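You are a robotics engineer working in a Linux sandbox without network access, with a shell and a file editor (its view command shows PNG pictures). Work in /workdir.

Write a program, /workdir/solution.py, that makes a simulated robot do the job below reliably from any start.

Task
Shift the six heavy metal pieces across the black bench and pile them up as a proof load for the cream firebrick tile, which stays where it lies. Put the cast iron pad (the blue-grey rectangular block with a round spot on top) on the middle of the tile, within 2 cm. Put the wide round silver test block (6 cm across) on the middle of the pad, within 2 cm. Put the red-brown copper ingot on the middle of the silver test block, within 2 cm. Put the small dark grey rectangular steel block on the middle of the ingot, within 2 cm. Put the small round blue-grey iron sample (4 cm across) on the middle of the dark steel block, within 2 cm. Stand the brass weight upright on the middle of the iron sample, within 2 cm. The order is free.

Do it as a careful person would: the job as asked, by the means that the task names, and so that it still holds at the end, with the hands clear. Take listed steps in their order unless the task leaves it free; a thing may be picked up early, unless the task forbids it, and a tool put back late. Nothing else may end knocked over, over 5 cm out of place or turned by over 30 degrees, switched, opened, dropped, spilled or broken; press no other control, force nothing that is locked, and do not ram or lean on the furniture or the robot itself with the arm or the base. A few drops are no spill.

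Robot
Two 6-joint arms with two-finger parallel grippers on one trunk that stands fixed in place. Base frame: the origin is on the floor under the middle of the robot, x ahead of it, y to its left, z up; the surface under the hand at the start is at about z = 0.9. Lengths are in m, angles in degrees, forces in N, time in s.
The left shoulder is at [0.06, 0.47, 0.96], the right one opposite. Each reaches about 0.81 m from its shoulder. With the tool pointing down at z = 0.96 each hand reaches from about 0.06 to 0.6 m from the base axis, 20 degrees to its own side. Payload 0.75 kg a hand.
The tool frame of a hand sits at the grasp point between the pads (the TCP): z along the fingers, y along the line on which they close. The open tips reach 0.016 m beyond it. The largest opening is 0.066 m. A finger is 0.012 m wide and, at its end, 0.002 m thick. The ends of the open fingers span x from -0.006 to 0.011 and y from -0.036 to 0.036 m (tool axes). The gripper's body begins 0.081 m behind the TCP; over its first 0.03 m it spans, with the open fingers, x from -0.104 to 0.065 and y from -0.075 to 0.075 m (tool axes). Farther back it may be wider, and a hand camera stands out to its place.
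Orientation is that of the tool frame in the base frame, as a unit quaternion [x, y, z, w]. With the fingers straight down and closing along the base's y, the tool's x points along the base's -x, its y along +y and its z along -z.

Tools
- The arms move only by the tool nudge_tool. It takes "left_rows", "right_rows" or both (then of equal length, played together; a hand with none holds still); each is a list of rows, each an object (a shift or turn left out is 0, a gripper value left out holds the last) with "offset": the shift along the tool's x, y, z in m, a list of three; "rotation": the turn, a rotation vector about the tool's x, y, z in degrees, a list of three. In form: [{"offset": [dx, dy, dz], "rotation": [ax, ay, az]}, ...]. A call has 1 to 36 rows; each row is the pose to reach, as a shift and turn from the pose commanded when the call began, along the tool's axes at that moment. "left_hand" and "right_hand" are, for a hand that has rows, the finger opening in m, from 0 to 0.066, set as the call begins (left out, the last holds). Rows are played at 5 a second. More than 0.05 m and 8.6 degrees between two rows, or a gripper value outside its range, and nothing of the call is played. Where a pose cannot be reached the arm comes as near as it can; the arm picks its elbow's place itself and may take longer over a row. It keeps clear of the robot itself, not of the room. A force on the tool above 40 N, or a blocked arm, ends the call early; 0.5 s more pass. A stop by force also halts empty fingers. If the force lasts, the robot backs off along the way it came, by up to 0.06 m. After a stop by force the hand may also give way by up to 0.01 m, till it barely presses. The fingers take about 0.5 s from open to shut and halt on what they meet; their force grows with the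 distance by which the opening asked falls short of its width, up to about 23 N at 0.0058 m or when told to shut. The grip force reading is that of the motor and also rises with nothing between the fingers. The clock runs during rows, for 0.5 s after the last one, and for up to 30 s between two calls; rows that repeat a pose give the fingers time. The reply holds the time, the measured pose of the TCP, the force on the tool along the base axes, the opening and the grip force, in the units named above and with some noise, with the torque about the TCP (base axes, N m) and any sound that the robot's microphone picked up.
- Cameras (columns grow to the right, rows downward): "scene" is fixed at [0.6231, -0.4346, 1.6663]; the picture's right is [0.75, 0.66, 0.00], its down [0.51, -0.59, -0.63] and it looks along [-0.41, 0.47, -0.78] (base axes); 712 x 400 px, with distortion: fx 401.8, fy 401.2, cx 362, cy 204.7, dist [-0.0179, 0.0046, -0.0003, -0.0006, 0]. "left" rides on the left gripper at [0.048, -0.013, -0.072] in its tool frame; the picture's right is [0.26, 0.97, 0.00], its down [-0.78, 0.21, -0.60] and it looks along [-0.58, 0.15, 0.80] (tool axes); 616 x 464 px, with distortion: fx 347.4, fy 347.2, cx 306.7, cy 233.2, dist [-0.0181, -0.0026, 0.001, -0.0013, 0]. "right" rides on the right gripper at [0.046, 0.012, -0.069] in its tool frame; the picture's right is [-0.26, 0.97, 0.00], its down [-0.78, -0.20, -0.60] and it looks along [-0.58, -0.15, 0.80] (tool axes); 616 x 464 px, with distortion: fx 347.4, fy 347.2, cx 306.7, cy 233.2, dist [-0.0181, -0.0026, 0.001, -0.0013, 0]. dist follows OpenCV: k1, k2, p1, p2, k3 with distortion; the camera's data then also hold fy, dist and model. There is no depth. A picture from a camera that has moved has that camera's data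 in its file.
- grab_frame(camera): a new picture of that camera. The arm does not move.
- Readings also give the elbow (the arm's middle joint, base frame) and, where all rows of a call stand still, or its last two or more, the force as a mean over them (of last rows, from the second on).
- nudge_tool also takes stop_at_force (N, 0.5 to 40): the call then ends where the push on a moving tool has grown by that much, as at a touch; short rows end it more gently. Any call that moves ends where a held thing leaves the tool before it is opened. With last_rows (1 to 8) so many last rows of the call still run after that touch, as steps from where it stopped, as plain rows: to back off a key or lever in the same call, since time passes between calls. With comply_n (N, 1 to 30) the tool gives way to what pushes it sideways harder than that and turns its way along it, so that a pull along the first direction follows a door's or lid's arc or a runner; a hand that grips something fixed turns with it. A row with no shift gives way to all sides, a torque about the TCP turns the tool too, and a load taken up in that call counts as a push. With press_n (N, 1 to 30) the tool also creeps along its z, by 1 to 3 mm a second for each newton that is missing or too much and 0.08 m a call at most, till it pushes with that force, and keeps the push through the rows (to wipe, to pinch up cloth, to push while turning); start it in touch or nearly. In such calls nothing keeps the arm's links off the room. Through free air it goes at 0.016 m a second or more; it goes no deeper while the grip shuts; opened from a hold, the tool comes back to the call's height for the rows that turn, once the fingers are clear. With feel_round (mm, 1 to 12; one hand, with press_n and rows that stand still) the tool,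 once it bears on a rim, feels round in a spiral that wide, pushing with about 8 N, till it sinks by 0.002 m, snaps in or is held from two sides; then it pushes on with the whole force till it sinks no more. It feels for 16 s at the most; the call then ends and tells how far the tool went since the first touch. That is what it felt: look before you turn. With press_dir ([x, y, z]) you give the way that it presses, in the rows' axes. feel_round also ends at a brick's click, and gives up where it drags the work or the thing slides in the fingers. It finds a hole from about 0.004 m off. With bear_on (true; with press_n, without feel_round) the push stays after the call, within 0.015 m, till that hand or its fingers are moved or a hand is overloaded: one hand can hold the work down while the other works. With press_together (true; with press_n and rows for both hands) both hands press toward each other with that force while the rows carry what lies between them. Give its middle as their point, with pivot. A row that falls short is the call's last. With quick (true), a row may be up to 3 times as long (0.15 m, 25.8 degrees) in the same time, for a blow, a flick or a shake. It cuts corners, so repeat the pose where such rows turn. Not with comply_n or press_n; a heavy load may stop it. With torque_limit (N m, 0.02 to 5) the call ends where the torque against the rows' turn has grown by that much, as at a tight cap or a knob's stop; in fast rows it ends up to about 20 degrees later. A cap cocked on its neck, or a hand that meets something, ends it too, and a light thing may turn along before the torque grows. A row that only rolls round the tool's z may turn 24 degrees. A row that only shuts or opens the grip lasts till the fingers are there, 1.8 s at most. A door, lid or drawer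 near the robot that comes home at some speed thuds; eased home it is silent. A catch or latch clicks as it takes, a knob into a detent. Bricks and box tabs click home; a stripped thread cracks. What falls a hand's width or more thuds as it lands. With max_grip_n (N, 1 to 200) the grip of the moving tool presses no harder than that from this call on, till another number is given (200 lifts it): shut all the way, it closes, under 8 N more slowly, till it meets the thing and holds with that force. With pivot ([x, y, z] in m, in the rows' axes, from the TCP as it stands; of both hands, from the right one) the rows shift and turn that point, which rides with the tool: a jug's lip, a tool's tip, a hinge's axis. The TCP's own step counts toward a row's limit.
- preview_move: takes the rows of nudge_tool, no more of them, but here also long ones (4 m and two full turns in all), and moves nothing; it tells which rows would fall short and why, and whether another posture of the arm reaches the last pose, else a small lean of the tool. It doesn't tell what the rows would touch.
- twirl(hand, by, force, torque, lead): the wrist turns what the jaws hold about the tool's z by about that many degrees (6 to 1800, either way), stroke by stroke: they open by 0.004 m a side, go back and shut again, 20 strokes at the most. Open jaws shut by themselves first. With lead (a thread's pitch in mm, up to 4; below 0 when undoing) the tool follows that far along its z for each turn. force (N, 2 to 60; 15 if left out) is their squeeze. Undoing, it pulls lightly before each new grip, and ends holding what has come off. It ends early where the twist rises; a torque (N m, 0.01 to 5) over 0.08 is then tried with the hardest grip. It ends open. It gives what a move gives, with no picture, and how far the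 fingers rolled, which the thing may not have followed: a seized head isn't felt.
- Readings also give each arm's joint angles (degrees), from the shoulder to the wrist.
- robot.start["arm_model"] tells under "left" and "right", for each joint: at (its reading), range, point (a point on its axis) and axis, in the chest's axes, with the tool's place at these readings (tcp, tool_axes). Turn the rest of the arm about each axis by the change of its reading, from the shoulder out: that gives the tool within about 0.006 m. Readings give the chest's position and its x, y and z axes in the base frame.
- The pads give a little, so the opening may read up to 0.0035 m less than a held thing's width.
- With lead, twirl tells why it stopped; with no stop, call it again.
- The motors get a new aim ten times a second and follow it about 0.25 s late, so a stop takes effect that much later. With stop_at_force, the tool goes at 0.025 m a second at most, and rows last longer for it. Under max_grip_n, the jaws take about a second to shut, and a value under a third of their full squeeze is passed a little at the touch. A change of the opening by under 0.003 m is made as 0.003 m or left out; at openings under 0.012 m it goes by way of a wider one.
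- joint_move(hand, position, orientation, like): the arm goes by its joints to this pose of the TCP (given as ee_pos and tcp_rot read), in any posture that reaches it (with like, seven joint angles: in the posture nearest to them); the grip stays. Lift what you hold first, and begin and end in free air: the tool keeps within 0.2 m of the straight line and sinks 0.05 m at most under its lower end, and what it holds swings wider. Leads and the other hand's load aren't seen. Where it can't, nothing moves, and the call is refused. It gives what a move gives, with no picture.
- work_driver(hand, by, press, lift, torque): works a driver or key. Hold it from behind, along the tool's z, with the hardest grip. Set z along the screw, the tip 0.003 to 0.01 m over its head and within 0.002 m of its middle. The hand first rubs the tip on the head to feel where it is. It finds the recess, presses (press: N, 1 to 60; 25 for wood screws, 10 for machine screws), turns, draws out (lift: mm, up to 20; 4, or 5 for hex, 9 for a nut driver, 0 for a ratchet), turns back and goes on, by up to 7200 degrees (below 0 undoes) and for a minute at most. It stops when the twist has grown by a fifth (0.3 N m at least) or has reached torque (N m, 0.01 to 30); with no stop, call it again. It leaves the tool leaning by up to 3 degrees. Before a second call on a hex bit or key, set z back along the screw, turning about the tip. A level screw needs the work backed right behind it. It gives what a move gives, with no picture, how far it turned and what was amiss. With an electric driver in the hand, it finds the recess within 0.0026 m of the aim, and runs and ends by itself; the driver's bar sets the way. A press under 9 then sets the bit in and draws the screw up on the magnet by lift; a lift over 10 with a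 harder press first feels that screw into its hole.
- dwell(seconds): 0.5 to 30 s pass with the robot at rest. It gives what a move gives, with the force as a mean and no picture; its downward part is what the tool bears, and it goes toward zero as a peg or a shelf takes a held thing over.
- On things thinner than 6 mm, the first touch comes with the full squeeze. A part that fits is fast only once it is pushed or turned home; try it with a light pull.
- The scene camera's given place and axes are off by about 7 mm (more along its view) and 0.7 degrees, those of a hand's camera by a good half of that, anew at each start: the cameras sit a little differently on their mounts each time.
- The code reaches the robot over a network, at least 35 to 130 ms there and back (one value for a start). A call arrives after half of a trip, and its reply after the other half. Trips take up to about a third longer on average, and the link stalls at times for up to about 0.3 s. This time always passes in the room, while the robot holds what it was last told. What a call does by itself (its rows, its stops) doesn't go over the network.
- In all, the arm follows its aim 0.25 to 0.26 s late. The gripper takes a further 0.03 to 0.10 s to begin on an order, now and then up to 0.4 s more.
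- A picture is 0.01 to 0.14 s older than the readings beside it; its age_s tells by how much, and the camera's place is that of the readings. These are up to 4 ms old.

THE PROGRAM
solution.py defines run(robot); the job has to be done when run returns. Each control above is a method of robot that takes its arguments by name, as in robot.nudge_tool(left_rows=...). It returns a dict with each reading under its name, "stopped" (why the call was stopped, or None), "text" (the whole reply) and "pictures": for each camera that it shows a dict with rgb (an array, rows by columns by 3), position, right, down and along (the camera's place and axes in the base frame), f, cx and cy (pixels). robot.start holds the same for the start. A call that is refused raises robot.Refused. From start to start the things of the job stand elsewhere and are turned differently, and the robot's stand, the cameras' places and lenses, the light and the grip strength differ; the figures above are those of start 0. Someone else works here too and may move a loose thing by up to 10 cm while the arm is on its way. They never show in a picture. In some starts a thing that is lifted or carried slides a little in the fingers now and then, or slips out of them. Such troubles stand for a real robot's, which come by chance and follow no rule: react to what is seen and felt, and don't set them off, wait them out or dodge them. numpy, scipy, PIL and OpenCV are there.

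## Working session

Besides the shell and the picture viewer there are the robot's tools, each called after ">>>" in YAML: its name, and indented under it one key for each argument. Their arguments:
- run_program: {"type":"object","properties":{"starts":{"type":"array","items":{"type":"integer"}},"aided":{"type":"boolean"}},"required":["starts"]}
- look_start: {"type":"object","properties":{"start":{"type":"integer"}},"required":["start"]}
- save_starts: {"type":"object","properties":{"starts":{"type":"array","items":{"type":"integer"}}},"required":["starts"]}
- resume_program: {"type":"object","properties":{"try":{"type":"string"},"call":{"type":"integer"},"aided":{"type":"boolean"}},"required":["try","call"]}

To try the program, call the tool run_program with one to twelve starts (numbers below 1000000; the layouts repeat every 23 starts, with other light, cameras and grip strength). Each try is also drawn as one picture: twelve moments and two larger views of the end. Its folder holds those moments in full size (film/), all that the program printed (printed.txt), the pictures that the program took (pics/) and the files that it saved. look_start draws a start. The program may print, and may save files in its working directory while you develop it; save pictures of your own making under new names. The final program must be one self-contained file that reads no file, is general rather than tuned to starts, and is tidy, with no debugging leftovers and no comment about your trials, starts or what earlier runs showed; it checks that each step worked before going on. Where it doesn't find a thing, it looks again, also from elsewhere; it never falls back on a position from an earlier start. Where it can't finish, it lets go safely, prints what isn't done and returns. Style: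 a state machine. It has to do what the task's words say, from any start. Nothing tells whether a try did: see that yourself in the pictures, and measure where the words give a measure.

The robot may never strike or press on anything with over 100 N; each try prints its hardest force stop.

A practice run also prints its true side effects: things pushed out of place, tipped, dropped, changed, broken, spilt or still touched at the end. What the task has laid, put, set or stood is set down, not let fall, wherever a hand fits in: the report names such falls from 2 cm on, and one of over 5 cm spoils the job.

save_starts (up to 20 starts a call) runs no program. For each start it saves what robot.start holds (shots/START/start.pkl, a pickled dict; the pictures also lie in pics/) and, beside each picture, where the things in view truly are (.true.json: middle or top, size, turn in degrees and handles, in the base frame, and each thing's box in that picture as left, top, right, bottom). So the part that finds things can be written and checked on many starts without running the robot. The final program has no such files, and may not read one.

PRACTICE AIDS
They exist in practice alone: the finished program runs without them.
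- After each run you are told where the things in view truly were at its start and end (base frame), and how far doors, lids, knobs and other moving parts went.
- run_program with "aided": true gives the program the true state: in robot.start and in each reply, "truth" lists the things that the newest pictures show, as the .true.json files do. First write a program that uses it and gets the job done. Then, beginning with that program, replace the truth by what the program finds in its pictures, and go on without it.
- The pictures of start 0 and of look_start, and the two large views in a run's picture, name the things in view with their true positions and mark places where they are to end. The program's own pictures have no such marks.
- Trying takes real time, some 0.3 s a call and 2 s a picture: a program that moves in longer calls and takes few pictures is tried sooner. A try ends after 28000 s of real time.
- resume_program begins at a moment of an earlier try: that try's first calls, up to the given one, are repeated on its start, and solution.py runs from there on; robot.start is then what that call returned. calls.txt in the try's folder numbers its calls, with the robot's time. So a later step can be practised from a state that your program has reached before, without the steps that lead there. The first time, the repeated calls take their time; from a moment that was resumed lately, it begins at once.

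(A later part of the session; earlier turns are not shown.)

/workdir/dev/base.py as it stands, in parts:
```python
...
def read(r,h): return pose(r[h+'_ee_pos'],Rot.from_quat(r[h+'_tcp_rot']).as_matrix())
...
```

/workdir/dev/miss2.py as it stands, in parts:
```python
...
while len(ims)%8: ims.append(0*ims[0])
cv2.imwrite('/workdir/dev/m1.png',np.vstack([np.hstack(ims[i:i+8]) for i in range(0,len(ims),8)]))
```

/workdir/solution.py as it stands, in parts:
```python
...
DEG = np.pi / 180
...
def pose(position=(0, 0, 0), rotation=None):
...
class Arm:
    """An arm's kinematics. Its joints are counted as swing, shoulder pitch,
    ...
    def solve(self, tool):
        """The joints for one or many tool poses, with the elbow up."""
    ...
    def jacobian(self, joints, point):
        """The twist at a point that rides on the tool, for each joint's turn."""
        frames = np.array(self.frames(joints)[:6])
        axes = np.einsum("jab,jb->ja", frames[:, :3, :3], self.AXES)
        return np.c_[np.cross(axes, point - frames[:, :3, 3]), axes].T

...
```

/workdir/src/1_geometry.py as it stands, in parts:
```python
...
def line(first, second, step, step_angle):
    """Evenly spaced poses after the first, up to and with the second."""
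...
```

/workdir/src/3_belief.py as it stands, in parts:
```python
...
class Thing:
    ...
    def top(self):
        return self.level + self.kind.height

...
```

```bash
cd /workdir; cat src/3_belief.py; cat dev/tail.py dev/mk.sh dev/xp.py
```

```text
# ------------------------------------------------------------------ what is known

class Filter:
    """A Kalman filter whose state grows as things are entered. As the model
    is not linear, a share of each step remains in doubt."""
    CURVATURE = 0.05

    def __init__(self):
        self.mean = np.zeros(0)
        self.spread = np.zeros((0, 0))

    def enter(self, count):
        slot = np.arange(count) + len(self.mean)
        self.mean = np.pad(self.mean, (0, count))
        self.spread = np.pad(self.spread, (0, count))
        return slot

    def restart(self, slot, values, spread):
        self.mean[slot] = values
        self.spread[slot] = 0
        self.spread[:, slot] = 0
        self.spread[np.ix_(slot, slot)] = spread

    def fade(self, slot, kept, deviation):
        """Let these values wander: only the kept share of them lasts."""
        self.mean[slot] *= kept
        self.spread[slot] *= kept
        self.spread[:, slot] *= kept
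        self.spread[slot, slot] += (1 - kept ** 2) * deviation ** 2

    def update(self, sensitivity, fit):
        gain = np.linalg.solve(fit.expected, sensitivity @ self.spread).T
        step = gain @ fit.twist
        self.mean += step
        self.spread -= gain @ (fit.expected - fit.spread) @ gain.T
        self.spread = (self.spread + self.spread.T) / 2 + np.diag((self.CURVATURE * step) ** 2)


class Calibration:
    """Where a hand and its camera truly are. Each joint's reading is off by a
    constant, by a share of its angle, by a give under weight and by a small
    rest that changes with the posture; the camera sits askew on its mount."""
    DEVIATIONS = np.r_[np.full(6, 2.5 * DEG), np.full(6, 0.012),
                       np.array([0.01, 0.1, 0.2, 0.4, 0.4, 0.2]) * DEG, np.full(6, 0.15 * DEG)]
    USUAL = np.array([0, 50, 60, 0, 85, 0]) * DEG

    def __init__(self, kalman, arm, mount):
        self.kalman, self.arm, self.nominal_mount = kalman, arm, mount
        self.joint_slot, self.mount_slot = kalman.enter(24), kalman.enter(6)
        self.load = 0.0
        self.pictured = self.USUAL
        kalman.restart(self.joint_slot, 0, np.diag(self.DEVIATIONS ** 2))

    def terms(self, joints):
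        torque = sum(self.arm.torques(joints, self.load))
        return np.hstack([np.eye(6), np.diag(joints - self.USUAL), np.diag(torque), np.eye(6)])

    def error(self, joints):
        return self.terms(joints) @ self.kalman.mean[self.joint_slot]

    def tool(self, joints):
        """The true pose of the tool at these joint readings."""
        return self.arm.tool(joints + self.error(joints))

    def readings(self, tool):
        """The joint readings at which the tool truly has this pose."""
        true = self.arm.solve(tool)
        return true - self.error(true - self.error(true))

    def mount(self):
        return self.nominal_mount @ twisted(np.eye(4), self.kalman.mean[self.mount_slot])

    def aim(self, view):
        view.camera = self.tool(view.joints) @ self.mount()

    def visit(self, view):
        """Forget the errors that belong to the posture of the last picture."""
        kept = np.exp(-np.linalg.norm(view.joints - self.pictured) / 0.6)
        self.kalman.fade(self.joint_slot[18:], kept, self.DEVIATIONS[18:])
        self.pictured = view.joints

    def sensitivity(self, view, point):
        """How a thing at that point seems to move as the filter's state changes."""
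        joints = view.joints
        result = np.zeros((6, len(self.kalman.mean)))
        result[:, self.joint_slot] = -self.arm.jacobian(joints + self.error(joints), point) @ self.terms(joints)
        result[:, self.mount_slot] = -lever(point - view.eye) @ np.kron(np.eye(2), view.camera[:3, :3])
        return result

    def find_mount(self, views):
        """Measure the camera's mount by the open fingers, which stay sharp in
        the mean of pictures from several places. Tells whether that worked."""
        mean = copy.copy(views[0])
        mean.image = np.mean([view.image for view in views], axis=0)
        mean.camera = np.eye(4)
        fit = fit_fingers(mean, self.nominal_mount)
        twist = twist_between(np.eye(4), np.linalg.inv(fit.frame))
        self.kalman.restart(self.mount_slot, twist, fit.spread + np.diag([2.5e-7] * 3 + [0] * 3))
        return fit.match > 0.6


class Thing:
    """A loose thing: its x, y and yaw are in the filter, its foot is on a level."""

    def __init__(self, kalman, kind):
        self.kalman, self.kind, self.slot = kalman, kind, kalman.enter(3)
        self.level = BENCH
        self.known = False
        self.doubts = 0

    @property
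    def place(self):
        return self.kalman.mean[self.slot[:2]]

    @property
    def frame(self):
        yaw = 0 if self.kind.body.round else self.kalman.mean[self.slot[2]]
        return pose([*self.place, self.level]) @ turn(Z, yaw)

    @property
    def top(self):
        return self.level + self.kind.height

    def solids(self, shrink=0.0):
        return [placed(part.solid(shrink), self.frame) for part in self.kind.parts]

    def put(self, frame, level, deviation):
        spread = np.diag([deviation, deviation, 15 * deviation]) ** 2
        self.kalman.restart(self.slot, [*frame[:2, 3], heading(frame)], spread)
        self.level, self.known, self.doubts = level, True, 0


class Sight(Enum):
    SEEN = auto()
    MISSING = auto()
    OUT_OF_VIEW = auto()


class World:
    """The things on the bench, as the hand cameras have shown them."""
    PLANAR = np.eye(6)[:, [0, 1, 5]]
    ANCHORS = (TILE, TEST_BLOCK, PAD, STEEL, SAMPLE)

    def __init__(self):
        self.kalman = Filter()
        self.things = {kind: Thing(self.kalman, kind) for kind in PILE + (MOUNT,)}
        self.microscope_slot = self.kalman.enter(2)
        self.microscope_known = False

    @property
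    def microscope(self):
        return np.r_[self.kalman.mean[self.microscope_slot], BENCH]

    def known(self, *without):
        return [thing for thing in self.things.values() if thing.known and thing not in without]

    def lying_on(self, thing):
        """The things that are piled over this one, the lowest first."""
        above = [other for other in self.known(thing) if other.level > thing.top - 0.001
                 and np.linalg.norm(other.place - thing.place) < thing.kind.body.length / 2 + 0.01]
        return sorted(above, key=lambda other: other.level)

    def fixed_solids(self):
        if not self.microscope_known:
            return []
        return [placed(solid, pose(self.microscope)) for solid in fixtures()]

    def blockers(self, without=None):
        """What may hide a thing. Another's solid is cut off a little above its
        foot and below its top, so that it does not hide what it touches."""
        solids = self.fixed_solids()
        for thing in self.known(without):
            for solid in thing.solids(-0.0015):
                solid[np.abs(solid[:, 2]) > 0.9, 3] += 0.003
                solids.append(solid)
        return solids

    def study(self, calibration, view, extra_blockers=(), held=None):
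        """Measure all things in the view; search it for those not where expected."""
        calibration.visit(view)
        sights = {}
        things = [thing for thing in self.things.values() if thing is not held]
        for thing in things:
            sights[thing.kind] = self.follow(calibration, view, thing, extra_blockers)
        for thing in things:
            lost = not thing.known or thing.doubts > 0 or self.unsure(calibration, view)
            if sights[thing.kind] is not Sight.SEEN and lost:
                if self.search(calibration, view, thing, extra_blockers):
                    sights[thing.kind] = Sight.SEEN
        if not self.unsure(calibration, view):
            self.find_microscope(calibration, view)
        return sights

    def survey(self, calibration, views):
        """Study a hand's first pictures. One thing must first show how the hand's
        readings err; it is trusted if several others then fit too. Tells whether they do."""
        saved = self.state()
        for kind, first in product(self.ANCHORS, views):
            calibration.visit(first)
            if self.search(calibration, first, self.things[kind], ()):
                seen = set()
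                for view in (first, *views, *views):
                    sights = self.study(calibration, view)
                    seen |= {kind for kind, sight in sights.items() if sight is Sight.SEEN}
                if len(seen) >= 3 and not self.unsure(calibration, first):
                    return True
                self.restore(saved)
        return False

    def state(self):
        return (self.kalman.mean.copy(), self.kalman.spread.copy(), self.microscope_known,
                [(thing.level, thing.known, thing.doubts) for thing in self.things.values()])

    def restore(self, state):
        mean, spread, self.microscope_known, records = state
        self.kalman.mean, self.kalman.spread = mean.copy(), spread.copy()
        for thing, record in zip(self.things.values(), records):
            thing.level, thing.known, thing.doubts = record

    def open_spots(self):
        """Points spread over the free bench, for a search."""
        low, high = self.bench_area()
        spots = np.mgrid[low[0] + 0.05:high[0] - 0.1:0.15, low[1] + 0.07:high[1] - 0.1:0.15, BENCH + 0.02:1:1]
        return [spot for spot in spots.reshape(3, -1).T
                if all((solid[:, :3] @ spot + solid[:, 3]).max() > 0.02 for solid in self.fixed_solids())]

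    def unsure(self, calibration, view):
        """Whether the camera's height and slant are known too poorly for a search on one level."""
        tilt = calibration.sensitivity(view, view.eye)[2:5]
        deviations = np.sqrt(np.diag(tilt @ self.kalman.spread @ tilt.T))
        return bool((deviations > [0.006, 1.5 * DEG, 1.5 * DEG]).any())

    def expectation(self, calibration, view, thing, frame, anew):
        """The sensitivity of a thing's apparent pose and the covariance of that pose."""
        sensitivity = calibration.sensitivity(view, frame[:3, 3])
        sight = frame[:3, 3] - view.eye
        noise = np.diag([0.0005] * 3 + [0.4 * DEG + 3 * thing.kind.body.bevel] * 3) ** 2
        noise[:3, :3] += np.outer(sight, sight) * (0.0004 / thing.kind.body.length) ** 2
        if anew:
            noise += self.PLANAR @ np.diag([0.03, 0.03, 15 * 0.03]) ** 2 @ self.PLANAR.T
        else:
            sensitivity[:, thing.slot] = self.PLANAR
        return sensitivity, sensitivity @ self.kalman.spread @ sensitivity.T + noise

    def follow(self, calibration, view, thing, extra_blockers, start=None):
        """Measure a thing near where it is expected."""
        if not thing.known or (start is None and self.unsure(calibration, view)):
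            return Sight.OUT_OF_VIEW
        calibration.aim(view)
        if start is not None and thing.kind.body.round:
            start = start @ turn(Z, -heading(start))
        blockers = self.blockers(thing) + list(extra_blockers)
        outline = view.outline_of(thing.kind, blockers)
        share = outline(thing.frame if start is None else start).share
        if share < 0.25:
            return Sight.OUT_OF_VIEW
        sensitivity, expected = self.expectation(calibration, view, thing, thing.frame, False)
        fit = view.fit(outline, thing.frame, expected, start, None if start is None else 4)
        plain = fit and fit.both > 0.76 and fit.surprise < 12
        if plain or (fit and fit.match > 0.66 and fit.surprise < 30
                     and view.has_colour(thing.kind, fit.frame, blockers)):
            self.kalman.update(sensitivity, fit)
            calibration.aim(view)
            thing.doubts = 0
            return Sight.SEEN
        if share < 0.45:
            return Sight.OUT_OF_VIEW
        thing.doubts += 1
        return Sight.MISSING

    def bench_area(self):
        if not self.microscope_known:
            return WORK_AREA
        return np.array([self.microscope[:2] + [BENCH_FRONT, BENCH_RIGHT], WORK_AREA[1]])

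    def supports(self, thing):
        """The levels that the thing may lie on, each with its area."""
        result = [(BENCH, self.bench_area())]
        if thing.kind in PILE[1:]:
            for other in self.known(thing):
                if other.kind is TILE or other.level > BENCH:
                    reach = other.kind.body.length / 2 + 0.008
                    result.append((other.top, other.place + np.array([[-reach], [reach]])))
        return result

    def clashes(self, thing, frame):
        """Whether the thing would lie inside something else that is surely there."""
        points = carried(frame, thing.kind.hull() * [0.6, 0.6, 0.5] + thing.kind.height / 4 * Z)
        solids = self.fixed_solids() + [solid for other in self.known(thing) if other.doubts == 0
                                        for solid in other.solids()]
        return any(((points @ solid[:, :3].T + solid[:, 3]).max(1) < 0).any() for solid in solids)

    def search(self, calibration, view, thing, extra_blockers):
        """Look for a thing all over the view, and enter it where it is found."""
        kind = thing.kind
        calibration.aim(view)
        unsure = self.unsure(calibration, view)
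        if unsure and kind not in self.ANCHORS[:None if thing.known else 3]:
            return False
        found = []
        for level, area in self.supports(thing)[:1 if unsure else None]:
            for height in level + np.arange(-0.03, 0.031, 0.012) if unsure else (level,):
                if view.eye[2] > height + kind.body.top + 0.015:
                    found += [(score, level, start) for score, start in view.candidates(kind, height, area)]
        blockers = self.blockers(thing) + list(extra_blockers)
        outline = view.outline_of(kind, blockers)
        best, best_merit = None, 0.0
        for _, level, start in sorted(found, key=lambda entry: -entry[0])[:8]:
            frame = on_level(start, level)
            expected = self.expectation(calibration, view, thing, frame, True)[1]
            reach = int(np.clip((3.0 if unsure else 1.5) / np.linalg.norm(start[:3, 3] - view.eye), 5, 16))
            fit = view.fit(outline, frame, expected, start, reach)
            if fit is None or fit.match < 0.82 or fit.surprise > (16 if unsure else 25):
                continue
            if unsure:
                sound = fit.both > 0.8 and fit.share > 0.85
            else:
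                sound = (fit.both > 0.72 and fit.share > 0.58 and np.trace(fit.spread[:2, :2]) < 0.006 ** 2
                         and not self.clashes(thing, on_level(fit.frame, level)))
            merit = fit.both + fit.share / 4 - fit.surprise / 200
            if (sound and merit > best_merit and view.has_colour(kind, fit.frame, blockers)
                    and view.stands_out(kind, fit.frame, blockers, level == BENCH)):
                best, best_merit = (level, fit.frame), merit
        if best is None:
            return False
        level, frame = best
        if thing.known and level == thing.level:
            if frame[:3, 0] @ thing.frame[:3, 0] < 0:
                frame = frame @ turn(Z, np.pi)
            if self.follow(calibration, view, thing, extra_blockers, frame) is Sight.SEEN:
                return True
            if unsure:
                return False
        for rider in self.lying_on(thing) if thing.known else ():
            rider.put(frame @ np.linalg.inv(thing.frame) @ rider.frame, rider.level + level - thing.level, 0.005)
        thing.put(frame, level, 0.03)
        return self.follow(calibration, view, thing, extra_blockers, frame) is Sight.SEEN

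    def find_microscope(self, calibration, view):
        """Measure the microscope's place by its blue button."""
        for pixel in view.blue_buttons():
            point = view.at_height(pixel[None], BENCH + BLUE_BUTTON[2])[0]
            if not self.microscope_known and ((point[:2] > WORK_AREA[0]) & (point[:2] < WORK_AREA[1])).all():
                self.kalman.restart(self.microscope_slot, (point - BLUE_BUTTON)[:2], np.eye(2) * 0.03 ** 2)
                self.microscope_known = True
            button = self.microscope + BLUE_BUTTON
            ray = view.rays(pixel[None])[0]
            sensitivity = calibration.sensitivity(view, button)[:3]
            sensitivity[:2, self.microscope_slot] = np.eye(2)
            expected = sensitivity @ self.kalman.spread @ sensitivity.T + np.eye(3) * 0.002 ** 2
            information = (np.eye(3) - np.outer(ray, ray)) / 0.001 ** 2
            spread = np.linalg.inv(np.linalg.inv(expected) + information)
            fit = Fit(None, spread @ information @ (view.eye - button), expected, spread)
            if self.microscope_known and fit.surprise < 12:
                self.kalman.update(sensitivity, fit)
                calibration.aim(view)


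# ---- development only
import pickle, time, traceback
np.set_printoptions(suppress=True, precision=1, linewidth=200)
class Rec:
    def __init__(s, r): s.r = r; s.start = r.start; s.Refused = r.Refused; s.log = [('start', {}, r.start)]
    def __getattr__(s, n):
        def f(**k):
            if len(s.log) > 700: raise SystemError('call budget')
            try: out = getattr(s.r, n)(**k)
            except s.Refused as e: s.log.append((n, k, str(e))); raise
            s.log.append((n, k, out)); return out
        return f
TRACE = []; LAG = []; SNAPS = {}
def D(*a): TRACE.append(' '.join(map(str, a)))
def instrument():
    global fit_held
    def wrap(name):
        f = getattr(Job, name)
        def g(self):
            SNAPS.setdefault((len(self.robot.log) - 1, name), snap(self)); D('==', name, '#%d' % len(self.robot.log), 't=%.0f' % max([e[2].get('time_s', 0) for e in self.robot.log[-4:] if isinstance(e[2], dict)] + [0])); out = f(self)
            if name == 'choose' and out is State.APPROACH:
                t = self.transfer; T = t.piece.frame @ t.pick.grip
                D('  plan', t.piece.kind.name, t.hand.side, 'cost %.1f' % t.cost, 'yaw %.0f tilt %.0f' % (np.arctan2(-T[0, 1], T[1, 1]) / DEG, np.arcsin(-t.pick.grip[2, 0]) / DEG), 'imb %.1f open %.0f' % (imbalance(t.piece.kind, t.pick.grip), 1000 * t.pick.opening), 'stroke', 1000 * t.pick.stroke, 'to', t.goal.support.kind.name if t.goal.support else 1000 * t.goal.spot)
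            if name in ('survey', 'inspect'): D('  world', *['%s %s' % (t.kind.name.split()[0], 1000 * np.r_[t.place, t.level]) for t in self.world.known()], 1000 * self.world.microscope)
            return out
        setattr(Job, name, g)
    for s in State:
        if s is not State.DONE: wrap(s.name.lower())
    sb = Job.setback
    def setback(self, m, s): D('!!', m); return sb(m, s)
    Job.setback = setback
    lk = Job.look
    def look(self):
        rel = lambda: {t: carried(np.linalg.inv(self.hand.tool), t.frame[None, :3, 3])[0] for t in self.world.known()}
        a = rel(); g = self.held; s = lk(self); b = rel()
        o = ['%s:%s%s' % (k.name[:3] + k.name.split()[-1][:1], v.name[0], '%.1f' % (1000 * np.linalg.norm(b[t] - a[t])) if t in a and t in b and v is Sight.SEEN else '') for k, v in s.items() if v is not Sight.OUT_OF_VIEW for t in [self.world.things[k]]]
        D('  look#%d' % (len(self.robot.log) - 1), *o, '' if g is None else 'grip %s' % (twist_between(np.linalg.inv(g), np.linalg.inv(self.held)) * np.repeat([1000, 1 / DEG], 3)))
        return s
    Job.look = look
    mv = Hand.move
    def move(self, path, pace, opening=None, free=True):
        mv(self, path, pace, opening, free); D('  move', self.side[0], len(path), 'to', 1000 * path[-1][:3, 3], 'miss', 1000 * self.miss(path[-1]), 'ang %.1f' % (gap_between(self.tool, path[-1])[1] / DEG))
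    Hand.move = move
    pr = Hand.follow
    def play_rows(self, tools, idle, opening, free):
        before = self.joints; pr(self, tools, idle, opening, free)
        LAG.append((self.side, before, tools[-1], self.play, self.calibration.load, self.arm.solve(self.command), self.joints, free, self.arm.torques(self.joints, self.calibration.load)))
    Hand.follow = play_rows
    lo = Hand.lower_to_touch
    def lower(self, reach):
        a = self.tool; n = len(self.robot.log); out = lo(self, reach); D('  lowered', 1000 * (self.tool - a)[:3, 3], 'steps', len(self.robot.log) - n, out); return out
    Hand.lower_to_touch = lower
    so = Hand.set_opening
    def set_opening(self, o):
        a = self.tool; so(self, o); D('  opening %.1f -> %.1f' % (1000 * o, 1000 * self.opening), 'moved', 1000 * (self.tool - a)[:3, 3])
    Hand.set_opening = set_opening
def main(rec): Job(rec).run()
def run(robot):
    instrument(); rec = Rec(robot)
    try: main(rec)
    except Exception: D(traceback.format_exc()); print(traceback.format_exc()[-700:])
    finally:
        open('trace.txt', 'w').write('\n'.join(TRACE) + '\n'); pickle.dump(rec.log, open('log.pkl', 'wb')); pickle.dump(LAG, open('lag.pkl', 'wb')); pickle.dump(SNAPS, open('snaps.pkl', 'wb'))
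import io, base64, zlib
KINDS = {k.name: k for k in PILE + (MOUNT,)}
class Pk(pickle.Pickler):
    def persistent_id(s, o):
        if isinstance(o, Kind) and KINDS.get(o.name) is o: return 'K' + o.name
        if hasattr(o, 'Refused') and not isinstance(o, type): return 'R'
        if isinstance(o, type) and globals().get(o.__name__) is o: return 'C' + o.__name__
def snap(job):
    b = io.BytesIO(); Pk(b).dump(job.__dict__); return b.getvalue()
def unsnap(data, robot):
    class U(pickle.Unpickler):
        def persistent_load(s, i): return robot if i == 'R' else KINDS[i[1:]] if i[0] == 'K' else globals()[i[1:]]
    job = Job.__new__(Job); job.__dict__.update(U(io.BytesIO(data)).load()); return job
#!/bin/bash
cd /workdir; cat src/[0-9]*.py dev/tail.py > solution.py; python -c "import solution" && echo built
# python dev/xp.py RUN CALL STATE [experiment.py]: build a solution.py that goes on from a snapshot
import sys,pickle,base64,zlib,glob
run,call,state=sys.argv[1:4]
snaps=pickle.load(open(f'/workdir/runs/{run}/snaps.pkl','rb'))
if (int(call),state) not in snaps: print([k for k in snaps if abs(k[0]-int(call))<25]);sys.exit()
code=''.join(open(f).read() for f in sorted(glob.glob('/workdir/src/[0-9]*.py')))+open('/workdir/dev/tail.py').read()
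code+='\nSNAP=%r\ndef main(rec):\n    job=unsnap(zlib.decompress(base64.b64decode(SNAP)),rec);experiment(job)\n'%base64.b64encode(zlib.compress(snaps[int(call),state]))
code+=open(sys.argv[4]).read() if len(sys.argv)>4 else 'def experiment(job): job.run(State.%s)\n'%state.upper()
open('/workdir/solution.py','w').write(code);print('built')
```

```bash
cd /workdir; grep -n "== grip" runs/015_start12/trace.txt | tail -2; awk 'f||/plan brass/{f=1;print}' runs/015_start12/trace.txt | head -50; cat > dev/fs.py <<'E'
import pickle,sys,numpy as np
np.set_printoptions(suppress=True,precision=1,linewidth=200)
log=pickle.load(open(f'/workdir/runs/{sys.argv[1]}/log.pkl','rb'))
a,b=int(sys.argv[2]),int(sys.argv[3]);s=sys.argv[4]
for i in range(a,b):
    n,k,r=log[i]
    if not isinstance(r,dict): print(i,n,r);continue
    if n=='grab_frame': continue
    print(i,n,len(k.get(s+'_rows',[])),'t=%.1f'%r['time_s'],1000*np.array(r[s+'_ee_pos']),np.array(r[s+'_joint angles'])[[0,1,3,4,5,6]],'F',np.array(r[s+'_ft_force']),'%.1f'%np.linalg.norm(r[s+'_ft_force']),'w%.1f'%(1000*r[s+'_grip_width']),(r['stopped'] or '')[:90])
E
```

```text
153:== grip #190 t=318
180:== grip #215 t=364
  plan brass weight right cost 8.7 yaw 60 tilt 60 imb 0.0 open 58 stroke [-26. -45.  30.] to iron sample
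== approach #207 t=345
  move l 2 to [ 245.   498.3 1160. ] miss [-0.8  0.2 -0.2] ang 0.3
  move r 1 to [531.1 -30.9 969.6] miss [0.9 0.4 0.4] ang 0.4
  look#210 braw:S1.0 
  move r 1 to [543.2 -10.  955.6] miss [0.3 0.1 0.6] ang 0.2
  look#212 braw:S0.4 
  move r 1 to [561.3  21.4 934.6] miss [-0.5  0.4  0.5] ang 0.3
  look#214 braw:S0.6 
== grip #215 t=364
  opening 0.0 -> 40.1 moved [0.  0.4 0.1]
== lift #216 t=365
!! A move has ended early: stopped in row 11 (right hand): the force on the tool passed its limit at 40 N (the readings are from after the stop); the commanded pose is now the measured one
== recover #217 t=368
!! A move has ended early: stopped in row 12 (right hand): the force on the tool passed its limit at 40 N (the readings are from after the stop); the commanded pose is now the measured one
== recover #218 t=371
!! A move has ended early: stopped in row 13 (right hand): the force on the tool passed its limit at 40 N (the readings are from after the stop); the commanded pose is now the measured one
== recover #219 t=374
!! A move has ended early: stopped in row 13 (right hand): the force on the tool passed its limit at 40 N (the readings are from after the stop); the commanded pose is now the measured one
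== recover #220 t=377
!! A move has ended early: stopped in row 12 (right hand): the force on the tool passed its limit at 40 N (the readings are from after the stop); the commanded pose is now the measured one
== recover #221 t=380
!! A move has ended early: stopped in row 2 (right hand): the force on the tool passed its limit at 40 N (the readings are from after the stop); the commanded pose is now the measured one
== recover #223 t=384
!! A move has ended early: stopped in row 13 (right hand): the force on the tool passed its limit at 40 N (the readings are from after the stop); the commanded pose is now the measured one
== recover #224 t=387
!! A move has ended early: stopped in row 12 (right hand): the force on the tool passed its limit at 40 N (the readings are from after the stop); the commanded pose is now the measured one
== recover #225 t=390
!! A move has ended early: stopped in row 13 (right hand): the force on the tool passed its limit at 40 N (the readings are from after the stop); the commanded pose is now the measured one
== recover #226 t=393
!! A move has ended early: stopped in row 11 (right hand): the force on the tool passed its limit at 40 N (the readings are from after the stop); the commanded pose is now the measured one
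== recover #227 t=395
!! A move has ended early: stopped in row 13 (right hand): the force on the tool passed its limit at 40 N (the readings are from after the stop); the commanded pose is now the measured one
== recover #228 t=398
!! A move has ended early: stopped in row 13 (right hand): the force on the tool passed its limit at 40 N (the readings are from after the stop); the commanded pose is now the measured one
== recover #229 t=401
!! A move has ended early: stopped in row 11 (right hand): the force on the tool passed its limit at 40 N (the readings are from after the stop); the commanded pose is now the measured one
== recover #230 t=404
!! A move has ended early: stopped in row 13 (right hand): the force on the tool passed its limit at 40 N (the readings are from after the stop); the commanded pose is now the measured one
== recover #231 t=407
!! A move has ended early: stopped in row 10 (right hand): the force on the tool passed its limit at 40 N (the readings are from after the stop); the commanded pose is now the measured one
== recover #232 t=410
!! A move has ended early: stopped in row 14 (right hand): the force on the tool passed its limit at 40 N (the readings are from after the stop); the commanded pose is now the measured one
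== recover #233 t=413
!! A move has ended early: stopped in row 12 (right hand): the force on the tool passed its limit at 40 N (the readings are from after the stop); the commanded pose is now the measured one
== recover #234 t=416
!! A move has ended early: stopped in row 11 (right hand): the force on the tool passed its limit at 40 N (the readings are from after the stop); the commanded pose is now the measured one
== recover #235 t=418
!! A move has ended early: stopped in row 12 (right hand): the force on the tool passed its limit at 40 N (the readings are from after the stop); the commanded pose is now the measured one
== recover #236 t=421
```

```bash
cd /workdir; python dev/fs.py 015_start12 208 240 right | cut -c1-150; python dev/fs.py 015_start12 285 312 right | cut -c1-150
```

```text
208 nudge_tool 0 t=353.3 [ 246.5 -497.5 1165.2] [ -8.6 -29.7  97.3   0.2 110.1 -11.9] F [ 1.2 -1.   0.6] 1.7 w65.6 
209 nudge_tool 27 t=359.3 [530.4 -29.7 970.7] [ 37.4  30.6  82.6  66.4  20.4 -80.2] F [-14.6 -10.6   2.6] 18.2 w58.8 
211 nudge_tool 6 t=361.1 [543.7  -8.8 956.3] [ 38.4  36.1  75.8  63.2  20.2 -76.4] F [-15.6 -12.6   3.2] 20.3 w58.8 
213 nudge_tool 9 t=363.6 [562.5  23.3 936.3] [ 39.8  44.8  63.9  54.7  20.7 -67.1] F [-18.9 -14.8   2.3] 24.1 w58.8 
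215 nudge_tool 4 t=365.2 [562.5  23.7 936.4] [ 39.8  44.9  63.7  54.1  20.7 -66.3] F [-17.1 -13.3   2.8] 21.8 w40.1 
216 nudge_tool 11 t=368.0 [560.9  25.3 938.6] [ 39.8  44.8  63.5  55.2  21.4 -68. ] F [ 5.4  4.6 -0.5] 7.1 w40.1 stopped in row 11 (right hand): the f
217 nudge_tool 12 t=371.0 [559.6  27.6 942.1] [ 39.8  44.7  63.2  56.2  22.1 -68.9] F [3.3 3.5 0.1] 4.8 w40.1 stopped in row 12 (right hand): the forc
218 nudge_tool 13 t=374.1 [558.6  29.5 946.9] [ 39.8  44.7  62.7  56.8  22.8 -69.4] F [ 1.5  1.8 -1.3] 2.7 w40.1 stopped in row 13 (right hand): the f
219 nudge_tool 14 t=377.2 [556.6  31.  949.6] [ 39.7  44.6  62.3  57.   23.9 -69.3] F [ 1.6  1.  -1.6] 2.5 w40.1 stopped in row 13 (right hand): the f
220 nudge_tool 14 t=380.0 [558.5  31.8 954.3] [ 39.7  44.5  61.8  57.   23.7 -69. ] F [ 0.1 -0.1 -1.5] 1.5 w40.1 stopped in row 12 (right hand): the f
221 nudge_tool 12 t=382.9 [557.3  32.8 957.5] [ 39.7  44.4  61.5  57.2  24.3 -68.7] F [ 23.3  19.  -23.9] 38.4 w40.1 
222 nudge_tool 9 t=383.8 [556.6  32.9 956. ] [ 39.7  44.4  61.7  57.5  24.3 -69.4] F [-6.3 -3.5 -1.7] 7.4 w40.1 stopped in row 2 (right hand): the for
223 nudge_tool 14 t=386.8 [554.9  34.8 960.6] [ 39.7  44.4  61.1  57.7  25.4 -69.4] F [-1.3 -2.1 -1.1] 2.7 w40.1 stopped in row 13 (right hand): the f
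224 nudge_tool 13 t=389.7 [554.9  35.9 963.9] [ 39.7  44.3  60.8  58.1  25.6 -70.4] F [-3.8 -2.4  0.4] 4.5 w40.1 stopped in row 12 (right hand): the f
225 nudge_tool 13 t=392.7 [553.3  36.9 966.5] [ 39.6  44.2  60.6  59.   26.4 -71.1] F [-4.1 -4.1 -1.1] 5.9 w40.1 stopped in row 13 (right hand): the f
226 nudge_tool 13 t=395.4 [553.7  37.4 969.4] [ 39.6  44.2  60.3  58.8  26.4 -70.6] F [-5.3 -3.3 -1.4] 6.4 w40.1 stopped in row 11 (right hand): the f
227 nudge_tool 13 t=398.4 [553.3  38.  972. ] [ 39.6  44.1  60.1  59.2  26.7 -71.1] F [-8.6 -5.2 -1.3] 10.1 w40.1 stopped in row 13 (right hand): the 
228 nudge_tool 13 t=401.4 [552.6  39.4 975.3] [ 39.6  44.1  59.8  59.7  27.1 -71.8] F [-8.4 -4.3 -1.3] 9.5 w40.1 stopped in row 13 (right hand): the f
229 nudge_tool 14 t=404.1 [552.8  40.6 979.4] [ 39.6  44.   59.4  60.3  27.4 -72.2] F [-0.4  1.3 -1. ] 1.7 w40.1 stopped in row 11 (right hand): the f
230 nudge_tool 14 t=407.3 [551.1  41.9 983.5] [ 39.5  43.9  59.   60.9  28.3 -73.1] F [ 4.9  4.8 -0.5] 6.9 w40.1 stopped in row 13 (right hand): the f
231 nudge_tool 14 t=409.7 [551.9  42.6 987.8] [ 39.5  43.9  58.6  61.3  28.3 -73.4] F [ 5.   4.5 -0.2] 6.7 w40.1 stopped in row 10 (right hand): the f
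232 nudge_tool 15 t=412.9 [550.   43.1 990.9] [ 39.3  43.8  58.3  61.9  29.5 -74. ] F [ 5.9  3.8 -0.6] 7.0 w40.1 stopped in row 14 (right hand): the f
233 nudge_tool 13 t=415.8 [549.6  44.  994.3] [ 39.3  43.7  57.9  61.8  29.9 -73.8] F [-0.4 -0.7 -0.9] 1.2 w40.1 stopped in row 12 (right hand): the f
234 nudge_tool 13 t=418.5 [550.3  44.9 999.3] [ 39.3  43.7  57.5  62.5  29.9 -74.3] F [-0.8  1.1 -1. ] 1.7 w40.1 stopped in row 11 (right hand): the f
235 nudge_tool 13 t=421.4 [ 549.7   46.2 1003.2] [ 39.3  43.6  57.1  62.8  30.3 -74.8] F [-2.4 -1.1 -1.9] 3.3 w40.1 stopped in row 12 (right hand): th
236 nudge_tool 14 t=424.4 [ 548.7   47.1 1007.7] [ 39.2  43.6  56.7  63.5  31.  -75.3] F [-2.9 -1.5 -0.5] 3.3 w40.1 stopped in row 13 (right hand): th
237 nudge_tool 14 t=427.5 [ 547.    47.7 1010.4] [ 39.1  43.5  56.4  64.2  31.9 -76.1] F [ 0.4 -0.4 -1.1] 1.2 w40.1 stopped in row 13 (right hand): th
238 nudge_tool 14 t=430.4 [ 545.9   48.7 1014.8] [ 39.   43.4  56.1  64.8  32.4 -76.7] F [-4.4 -3.5 -2. ] 6.0 w40.1 stopped in row 13 (right hand): th
239 nudge_tool 14 t=433.4 [ 545.9   49.9 1021.2] [ 39.   43.3  55.5  65.4  32.6 -77.1] F [ 1.6  0.8 -0.5] 1.9 w40.1 stopped in row 12 (right hand): th
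285 nudge_tool 13 t=553.5 [ 496.3   50.5 1261.6] [ 37.8  40.6  32.1  82.8  46.5 -89.3] F [6.6 5.5 2.6] 9.0 w39.8 stopped in row 7 (right hand): the fo
286 nudge_tool 13 t=555.7 [ 494.    49.3 1267.2] [ 37.8  40.5  31.6  83.2  46.8 -89.6] F [ 1.4  1.9 -0.2] 2.4 w39.8 stopped in row 8 (right hand): the
287 nudge_tool 13 t=557.9 [ 491.9   48.4 1272.7] [ 37.8  40.5  30.9  83.4  47.  -89.7] F [-7.4 -5.5 -4.3] 10.2 w39.8 stopped in row 9 (right hand): th
288 nudge_tool 13 t=559.8 [ 489.    47.  1279.3] [ 37.8  40.4  30.2  83.6  47.3 -89.8] F [-14.6  -9.7  -7.8] 19.2 w39.8 stopped in row 7 (right hand):
289 nudge_tool 13 t=561.6 [ 485.7   45.8 1286.7] [ 37.8  40.3  29.3  84.   47.7 -90.2] F [-0.1 -0.1 -1.1] 1.1 w39.8 stopped in row 7 (right hand): the
290 nudge_tool 13 t=564.3 [ 483.8   44.8 1289.5] [ 37.7  40.3  29.4  84.9  48.  -91.4] F [ 3.4  2.7 -0.9] 4.4 w39.8 stopped in row 11 (right hand): th
291 nudge_tool 13 t=566.7 [ 481.    43.7 1295.2] [ 37.7  40.2  28.7  85.1  48.2 -91.5] F [3.1 3.3 1.7] 4.8 w39.8 stopped in row 10 (right hand): the f
292 nudge_tool 13 t=568.8 [ 479.2   42.3 1300.2] [ 37.7  40.1  28.1  85.3  48.4 -91.6] F [7.  6.  3.2] 9.8 w39.8 stopped in row 8 (right hand): the fo
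293 nudge_tool 14 t=570.7 [ 477.1   41.5 1303.4] [ 37.7  40.   28.   86.   48.6 -92.3] F [8.3 5.9 3.3] 10.7 w39.8 stopped in row 7 (right hand): the f
294 nudge_tool 14 t=572.8 [ 473.8   39.  1313.2] [ 37.7  39.8  27.1  86.1  48.7 -92. ] F [6.9 5.9 3.4] 9.7 w39.8 stopped in row 8 (right hand): the fo
295 nudge_tool 14 t=576.2 [ 450.6   20.8 1361.9] [ 37.6  35.9  26.5  87.3  49.1 -93. ] F [23.9 17.9  6.1] 30.5 w39.8 
296 nudge_tool 7 t=578.1 [ 463.5   27.3 1332.9] [ 37.3  36.   30.9  88.5  49.1 -94.7] F [9.7 8.2 0.9] 12.7 w39.8 
297 nudge_tool 10 t=580.7 [ 453.5   17.1 1356.2] [ 37.   34.1  30.8  89.1  49.4 -95.4] F [24.1 18.8  4. ] 30.8 w39.8 
298 nudge_tool 7 t=582.6 [ 461.6   21.1 1334.5] [ 36.8  34.1  34.   89.9  49.8 -96.4] F [14.6 10.8  6.7] 19.4 w39.8 
299 nudge_tool 10 t=585.3 [ 452.1    9.7 1358.4] [ 36.5  31.9  34.3  90.9  49.8 -98.6] F [2.7 1.3 0.9] 3.1 w39.8 stopped in row 10 (right hand): the f
300 nudge_tool 13 t=587.3 [ 443.7    4.4 1374.3] [ 36.5  31.1  33.2  90.9  50.2 -98.4] F [4.1 2.5 3.5] 5.9 w39.8 stopped in row 8 (right hand): the fo
301 nudge_tool 13 t=590.5 [ 422.7  -15.1 1413.4] [ 36.   28.1  32.1  91.9  50.7 -98.8] F [ -1.5   0.4 -13.7] 13.8 w39.8 
302 nudge_tool 7 t=592.4 [ 436.8   -6.4 1383.1] [  35.9   28.2   37.1   93.5   50.9 -100.9] F [19.4 13.1  8.4] 24.9 w39.8 
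303 nudge_tool 9 t=594.7 [ 426.7  -18.8 1404.7] [  35.4   26.3   36.7   94.    51.2 -101.4] F [  1.9   3.4 -11.3] 12.0 w39.8 
304 nudge_tool 7 t=596.7 [ 435.7  -14.5 1383.8] [  35.1   26.4   40.1   94.8   51.9 -102.9] F [15.  10.7  8. ] 20.1 w39.8 
305 nudge_tool 10 t=599.2 [ 426.2  -26.6 1404. ] [  34.6   24.3   40.2   95.4   52.  -103.8] F [19.  12.7  3.7] 23.2 w39.8 
306 nudge_tool 5 t=600.8 [ 435.8  -21.8 1381.5] [  34.4   24.3   43.9   96.2   52.3 -104.8] F [14.6 11.1  8.3] 20.1 w39.8 
307 nudge_tool 9 t=603.1 [ 428.4  -31.5 1397.3] [  33.9   23.    43.7   96.8   52.8 -105.3] F [12.8  9.1 -2.8] 16.0 w39.8 
308 nudge_tool 5 t=604.7 [ 436.   -29.5 1378.7] [  33.6   23.    46.6   97.5   53.6 -106.3] F [8.3 6.8 2.4] 11.0 w39.8 
309 joint_move 0 t=605.4 [ 435.5  -29.5 1378.5] [  33.6   23.    46.6   97.5   53.7 -106.2] F [-3.3 -1.7 -7. ] 7.9 w39.8 
310 nudge_tool 7 t=607.6 [ 415.9  -39.7 1408.3] [  34.    20.    46.7   97.9   53.  -107.4] F [15.8  8.8  1.5] 18.1 w39.8 
311 nudge_tool 6 t=609.3 [ 421.3  -31.8 1384.5] [  34.3   20.    50.3   98.3   53.4 -107.9] F [8.8 5.9 6.1] 12.2 w39.8 
```

```bash
cd /workdir; bash dev/mk.sh; cat > dev/fs2.py <<'E'
import pickle,sys,numpy as np
sys.path.insert(0,'/workdir')
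from solution import *
np.set_printoptions(suppress=True,precision=2,linewidth=200)
log=pickle.load(open(f'/workdir/runs/{sys.argv[1]}/log.pkl','rb'))
s=sys.argv[2];st=log[0][2];arm=Arm(st['arm_model'][s],np.array(st['chest position']))
rp=lambda r:pose(r[s+'_ee_pos'],Rotation.from_quat(r[s+'_tcp_rot']).as_matrix())
want=set(map(int,sys.argv[3:]));cmd=rp(st)
for i,(n,k,r) in enumerate(log):
    if not isinstance(r,dict) or n in('start','grab_frame'):continue
    if n=='joint_move' and k['hand']==s: cmd=pose(k['position'],Rotation.from_quat(k['orientation']).as_matrix())
    if s+'_rows' in k:
        rows=[cmd@pose(w['offset'],Rotation.from_rotvec(w['rotation'],degrees=True).as_matrix()) for w in k[s+'_rows']]
        if i in want:
            print(i,'before',arm.solve(last)/DEG,'cmd',arm.solve(cmd)/DEG)
            for w in rows: print('   ',arm.solve(w)/DEG,1000*w[:3,3])
            print('  after',arm.solve(rp(r))/DEG,r[s+'_ft_force'],r[s+'_ft_torque']); print(r['text'][:600] if r['stopped'] else '')
        cmd=rp(r) if r['stopped'] else rows[-1]
    last=rp(r)
E
python dev/fs2.py 015_start12 right 216 221 222
```

```text
built
216 before [ 39.81  33.91  52.46  54.11  20.81 -66.29] cmd [ 40.02  34.31  51.55  54.43  20.76 -66.56]
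    [ 39.94  35.2   51.44  54.71  21.02 -66.5 ] [563.38  27.72 960.59]
    [ 39.94  35.75  51.44  54.71  21.02 -66.5 ] [563.35  27.69 967.36]
    [ 39.94  36.3   51.44  54.71  21.02 -66.5 ] [563.27  27.63 974.13]
    [ 39.94  36.85  51.44  54.71  21.02 -66.5 ] [563.14  27.52 980.89]
    [ 39.94  37.4   51.44  54.71  21.02 -66.5 ] [562.96  27.37 987.66]
    [ 39.94  37.95  51.44  54.71  21.02 -66.5 ] [562.74  27.18 994.43]
    [ 39.94  38.5   51.44  54.71  21.02 -66.5 ] [ 562.46   26.95 1001.19]
    [ 39.94  38.77  51.44  54.71  21.02 -66.5 ] [ 562.3    26.82 1004.52]
    [ 39.82  39.39  51.44  55.04  21.42 -66.87] [ 561.65   26.08 1011.84]
    [ 39.76  39.72  51.43  55.21  21.63 -67.06] [ 561.27   25.67 1015.78]
    [ 39.76  39.72  51.43  55.21  21.63 -67.06] [ 561.27   25.67 1015.78]
  after [ 39.79  33.99  52.36  55.48  21.39 -68.22] [5.4, 4.6, -0.5] [-0.05, -0.2, -0.21]
time_s: 368.0
left_ee_pos: [0.2452, 0.5025, 1.1626]
left_tcp_rot: [-0.047, 0.999, 0.009, -0.007]
left_ft_force: [-0.8, -2.1, -0.8]
left_ft_torque: [0.07, 0.07, 0.06]
left_grip_width: 0.066
left_grasp_force: 0.0
left_joint angles: [-8.8, -28.1, 0.0, 96.7, -1.2, 112.1, -3.9]
left_elbow: [-0.028, 0.4561, 1.2532]
right_ee_pos: [0.5609, 0.0253, 0.9386]
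right_tcp_rot: [-0.46, 0.73, 0.235, 0.447]
right_ft_force: [5.4, 4.6, -0.5]
right_ft_torque: [-0.05, -0.2, -0.21]
right_grip_width: 0.0401
right_grasp_force: 32.9
right_joint angles: [39.8, 44.8, 0.0, 63.5, 55.2, 21.4, -68.0]
right_elbow: [0.2551, -0
221 before [ 39.71  34.22  50.62  57.43  23.67 -69.32] cmd [ 39.71  34.22  50.62  57.43  23.67 -69.32]
    [ 39.65  35.11  50.07  58.08  23.9  -69.53] [559.34  33.09 970.03]
    [ 39.65  35.66  49.59  58.08  23.9  -69.53] [560.27  33.87 980.65]
    [ 39.65  36.21  49.59  58.08  23.9  -69.53] [560.1   33.72 987.43]
    [ 39.65  36.76  49.59  58.08  23.9  -69.53] [559.87  33.53 994.21]
    [ 39.65  37.31  49.59  58.08  23.9  -69.53] [ 559.59   33.3  1000.98]
    [ 39.65  37.86  49.59  58.08  23.9  -69.53] [ 559.26   33.03 1007.75]
    [ 39.65  38.41  49.59  58.08  23.9  -69.53] [ 558.89   32.72 1014.52]
    [ 39.65  38.96  49.59  58.08  23.9  -69.53] [ 558.46   32.36 1021.28]
    [ 39.65  39.09  49.59  58.08  23.9  -69.53] [ 558.35   32.27 1022.88]
    [ 39.6   39.71  49.59  58.39  24.27 -69.87] [ 557.03   31.94 1030.34]
    [ 39.57  40.04  49.59  58.56  24.48 -70.06] [ 556.3    31.74 1034.35]
    [ 39.57  40.04  49.59  58.56  24.48 -70.06] [ 556.3    31.74 1034.35]
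  after [ 39.74  34.42  50.44  57.34  24.09 -68.77] [23.3, 19.0, -23.9] [0.02, -0.11, -0.31]

222 before [ 39.74  34.42  50.44  57.34  24.09 -68.77] cmd [ 39.57  40.04  49.59  58.56  24.48 -70.06]
    [ 39.54  40.6   50.63  58.89  24.25 -70.97] [ 554.85   29.59 1033.39]
    [ 39.54  40.05  50.63  58.71  24.25 -70.42] [ 555.42   29.89 1026.46]
    [ 39.54  39.5   50.63  58.71  24.25 -70.25] [ 555.89   30.28 1019.74]
    [ 39.54  38.95  50.63  58.71  24.25 -70.25] [ 556.31   30.62 1013.01]
    [ 39.54  38.4   50.63  58.71  24.25 -70.25] [ 556.67   30.93 1006.27]
    [ 39.54  38.22  50.63  58.71  24.25 -70.25] [ 556.78   31.02 1004.03]
    [ 39.49  38.21  51.54  59.01  23.54 -70.6 ] [557.53  28.57 997.9 ]
    [ 39.46  38.21  52.03  59.17  23.31 -70.79] [557.46  27.36 994.4 ]
    [ 39.46  38.21  52.03  59.17  23.31 -70.79] [557.46  27.36 994.4 ]
  after [ 39.71  34.34  50.57  57.96  24.26 -69.86] [-6.3, -3.5, -1.7] [0.12, -0.13, -0.27]
time_s: 383.8
left_ee_pos: [0.2453, 0.5027, 1.1625]
left_tcp_rot: [-0.048, 0.999, 0.008, -0.006]
left_ft_force: [-1.9, -1.5, -0.2]
left_ft_torque: [0.1, 0.01, 0.08]
left_grip_width: 0.066
left_grasp_force: 0.0
left_joint angles: [-8.9, -28.1, 0.0, 96.7, -1.2, 112.1, -3.9]
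left_elbow: [-0.028, 0.4561, 1.2532]
right_ee_pos: [0.5566, 0.0329, 0.956]
right_tcp_rot: [-0.466, 0.718, 0.258, 0.449]
right_ft_force: [-6.3, -3.5, -1.7]
right_ft_torque: [0.12, -0.13, -0.27]
right_grip_width: 0.0401
right_grasp_force: 32.6
right_joint angles: [39.7, 44.4, 0.0, 61.7, 57.5, 24.3, -69.4]
right_elbow: [0.254, -
```

```bash
cd /workdir; cat > dev/fr.py <<'E'
import pickle,sys,glob,numpy as np
sys.path.insert(0,'/workdir')
from solution import *
import matplotlib; matplotlib.use('Agg'); import matplotlib.pyplot as plt
rows=[]
for run in sys.argv[1:]:
    log=pickle.load(open(f'/workdir/runs/{run}/log.pkl','rb'));lag=pickle.load(open(f'/workdir/runs/{run}/lag.pkl','rb'));st=log[0][2]
    for s in('left','right'):
        arm=Arm(st['arm_model'][s],np.array(st['chest position']))
        rp=lambda r:pose(r[s+'_ee_pos'],Rotation.from_quat(r[s+'_tcp_rot']).as_matrix())
        L={e[6].tobytes():e for e in lag if e[0]==s}
        for i,(n,k,r) in enumerate(log):
            if isinstance(r,dict) and s+'_rows' in k:
                q=arm.solve(rp(r));e=L.get(q.tobytes())
                if e is None: continue
                tau=arm.jacobian(q,rp(r)[:3,3]).T@np.r_[r[s+'_ft_force'],r[s+'_ft_torque']]
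                rows.append((run+s[0],i,q-e[1],e[5]-q,-tau,e[8][0],e[8][1],e[3],q,e[7]))
pickle.dump(rows,open('/workdir/dev/fr.pkl','wb'))
fig,ax=plt.subplots(2,3,figsize=(15,9));names=sorted({r[0] for r in rows})
for c,j in enumerate((1,2,4)):
    for nm in names:
        R=[r for r in rows if r[0]==nm and abs(r[2][j])>0.3*DEG and abs(r[7][j])==1]
        g=np.array([-(r[5][j]+r[6][j]) for r in R]);t=np.array([r[4][j]+r[6][j] for r in R]);ld=np.array([r[3][j]/DEG for r in R])
        ax[0,c].plot(g,t,'.',ms=4,label=nm);ax[1,c].plot([r[4][j] for r in R],ld,'.',ms=4)
    ax[0,c].set_xlabel('gravity');ax[0,c].set_ylabel('read torque - load');ax[1,c].set_xlabel('read torque');ax[1,c].set_ylabel('lead')
    ax[0,c].grid();ax[1,c].grid()
ax[0,0].legend(fontsize=7);plt.tight_layout();plt.savefig('/workdir/dev/m1.png',dpi=80)
E
python dev/fr.py 015_start12 015_start3 015_start5 015_start8 011_start7
```

```text
Traceback (most recent call last):
  File "/workdir/dev/fr.py", line 4, in <module>
    import matplotlib; matplotlib.use('Agg'); import matplotlib.pyplot as plt
    ^^^^^^^^^^^^^^^^^
ModuleNotFoundError: No module named 'matplotlib'
```

View /workdir/dev/m1.png

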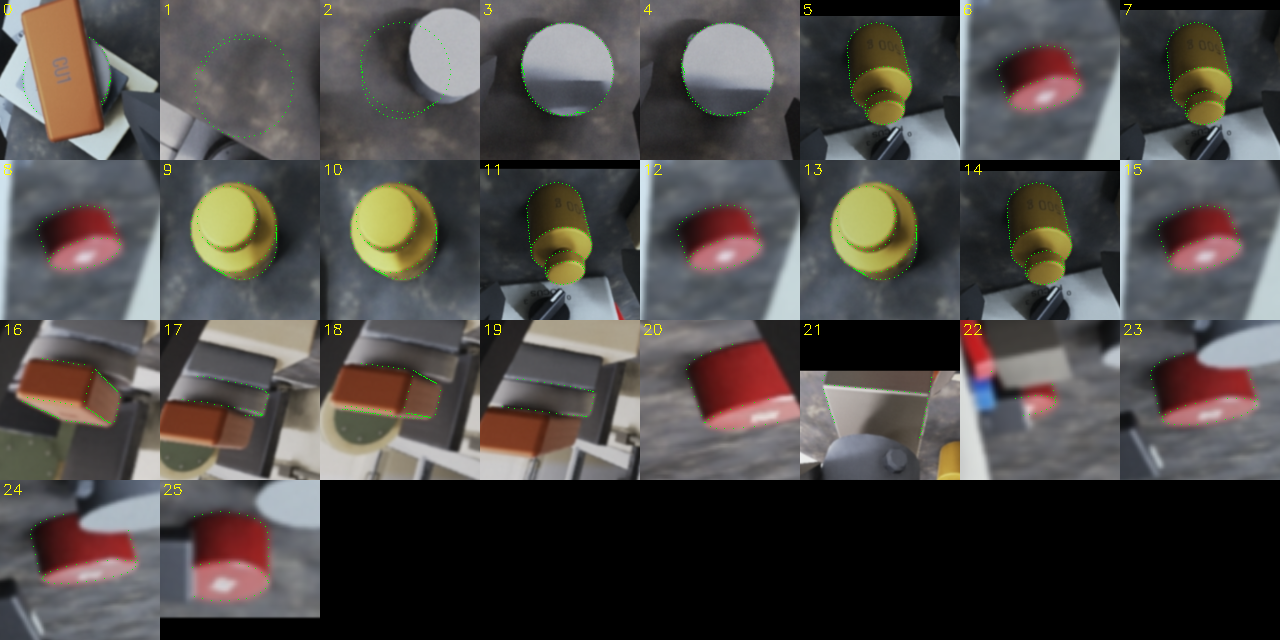

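```bash
cd /workdir; cat > dev/plot.py <<'E'
import numpy as np,cv2
COL=[(200,0,0),(0,0,220),(0,150,0),(0,140,255),(160,0,160),(150,150,0),(0,0,0),(120,120,120),(100,60,20),(200,100,255),(0,200,200),(255,160,0)]
def panel(series,title,w=430,h=340):
    im=np.full((h,w,3),255,np.uint8);A=np.vstack([np.c_[x,y] for x,y in series if len(x)]);lo,hi=A.min(0),A.max(0);pad=(hi-lo)*.05+1e-9;lo=lo-pad;hi=hi+pad
    P=lambda x,y:(int(40+(x-lo[0])/(hi[0]-lo[0])*(w-45)),int(h-20-(y-lo[1])/(hi[1]-lo[1])*(h-40)))
    for a in(0,1):
        st=10**np.floor(np.log10((hi-lo)[a]/3));st*=[1,2,5,10][np.searchsorted([8,16,40],(hi-lo)[a]/st)]
        for v in np.arange(np.ceil(lo[a]/st),hi[a]/st)*st:
            p,q=(P(v,lo[1]),P(v,hi[1])) if a==0 else (P(lo[0],v),P(hi[0],v));cv2.line(im,p,q,(220,220,220));cv2.putText(im,'%g'%round(v,4),(p[0]-8,h-5) if a==0 else (2,p[1]+4),0,.35,(0,0,0))
    for c,(x,y) in enumerate(series):
        for u,v in zip(x,y):cv2.circle(im,P(u,v),2,COL[c%len(COL)],-1)
    cv2.putText(im,title,(45,13),0,.45,(0,0,0));return im
def save(rows,f='/workdir/dev/m1.png'):cv2.imwrite(f,np.vstack([np.hstack(r) for r in rows]))
E
python - <<'E'
s=open('/workdir/dev/fr.py').read()
s=s.replace("import matplotlib; matplotlib.use('Agg'); import matplotlib.pyplot as plt","from plot import *")
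s=s[:s.index('fig,ax=')]+'''names=sorted({r[0] for r in rows});top=[];bot=[];print(names)
for j in(1,2,4):
    a=[];b=[]
    for nm in names:
        R=[r for r in rows if r[0]==nm and abs(r[2][j])>0.3*DEG and abs(r[7][j])==1]
        a.append(([-(r[5][j]+r[6][j]) for r in R],[r[4][j]+r[6][j] for r in R]));b.append(([r[4][j] for r in R],[r[3][j]/DEG for r in R]))
    top.append(panel(a,'joint %d: read torque less load vs gravity'%j));bot.append(panel(b,'lead vs read torque'))
save([top,bot])
'''
open('/workdir/dev/fr.py','w').write(s)
E
python dev/fr.py 015_start12 015_start3 015_start5 015_start8 011_start7
```

```text
['011_start7l', '011_start7r', '015_start12l', '015_start12r', '015_start3l', '015_start3r', '015_start5l', '015_start5r', '015_start8l', '015_start8r']
```

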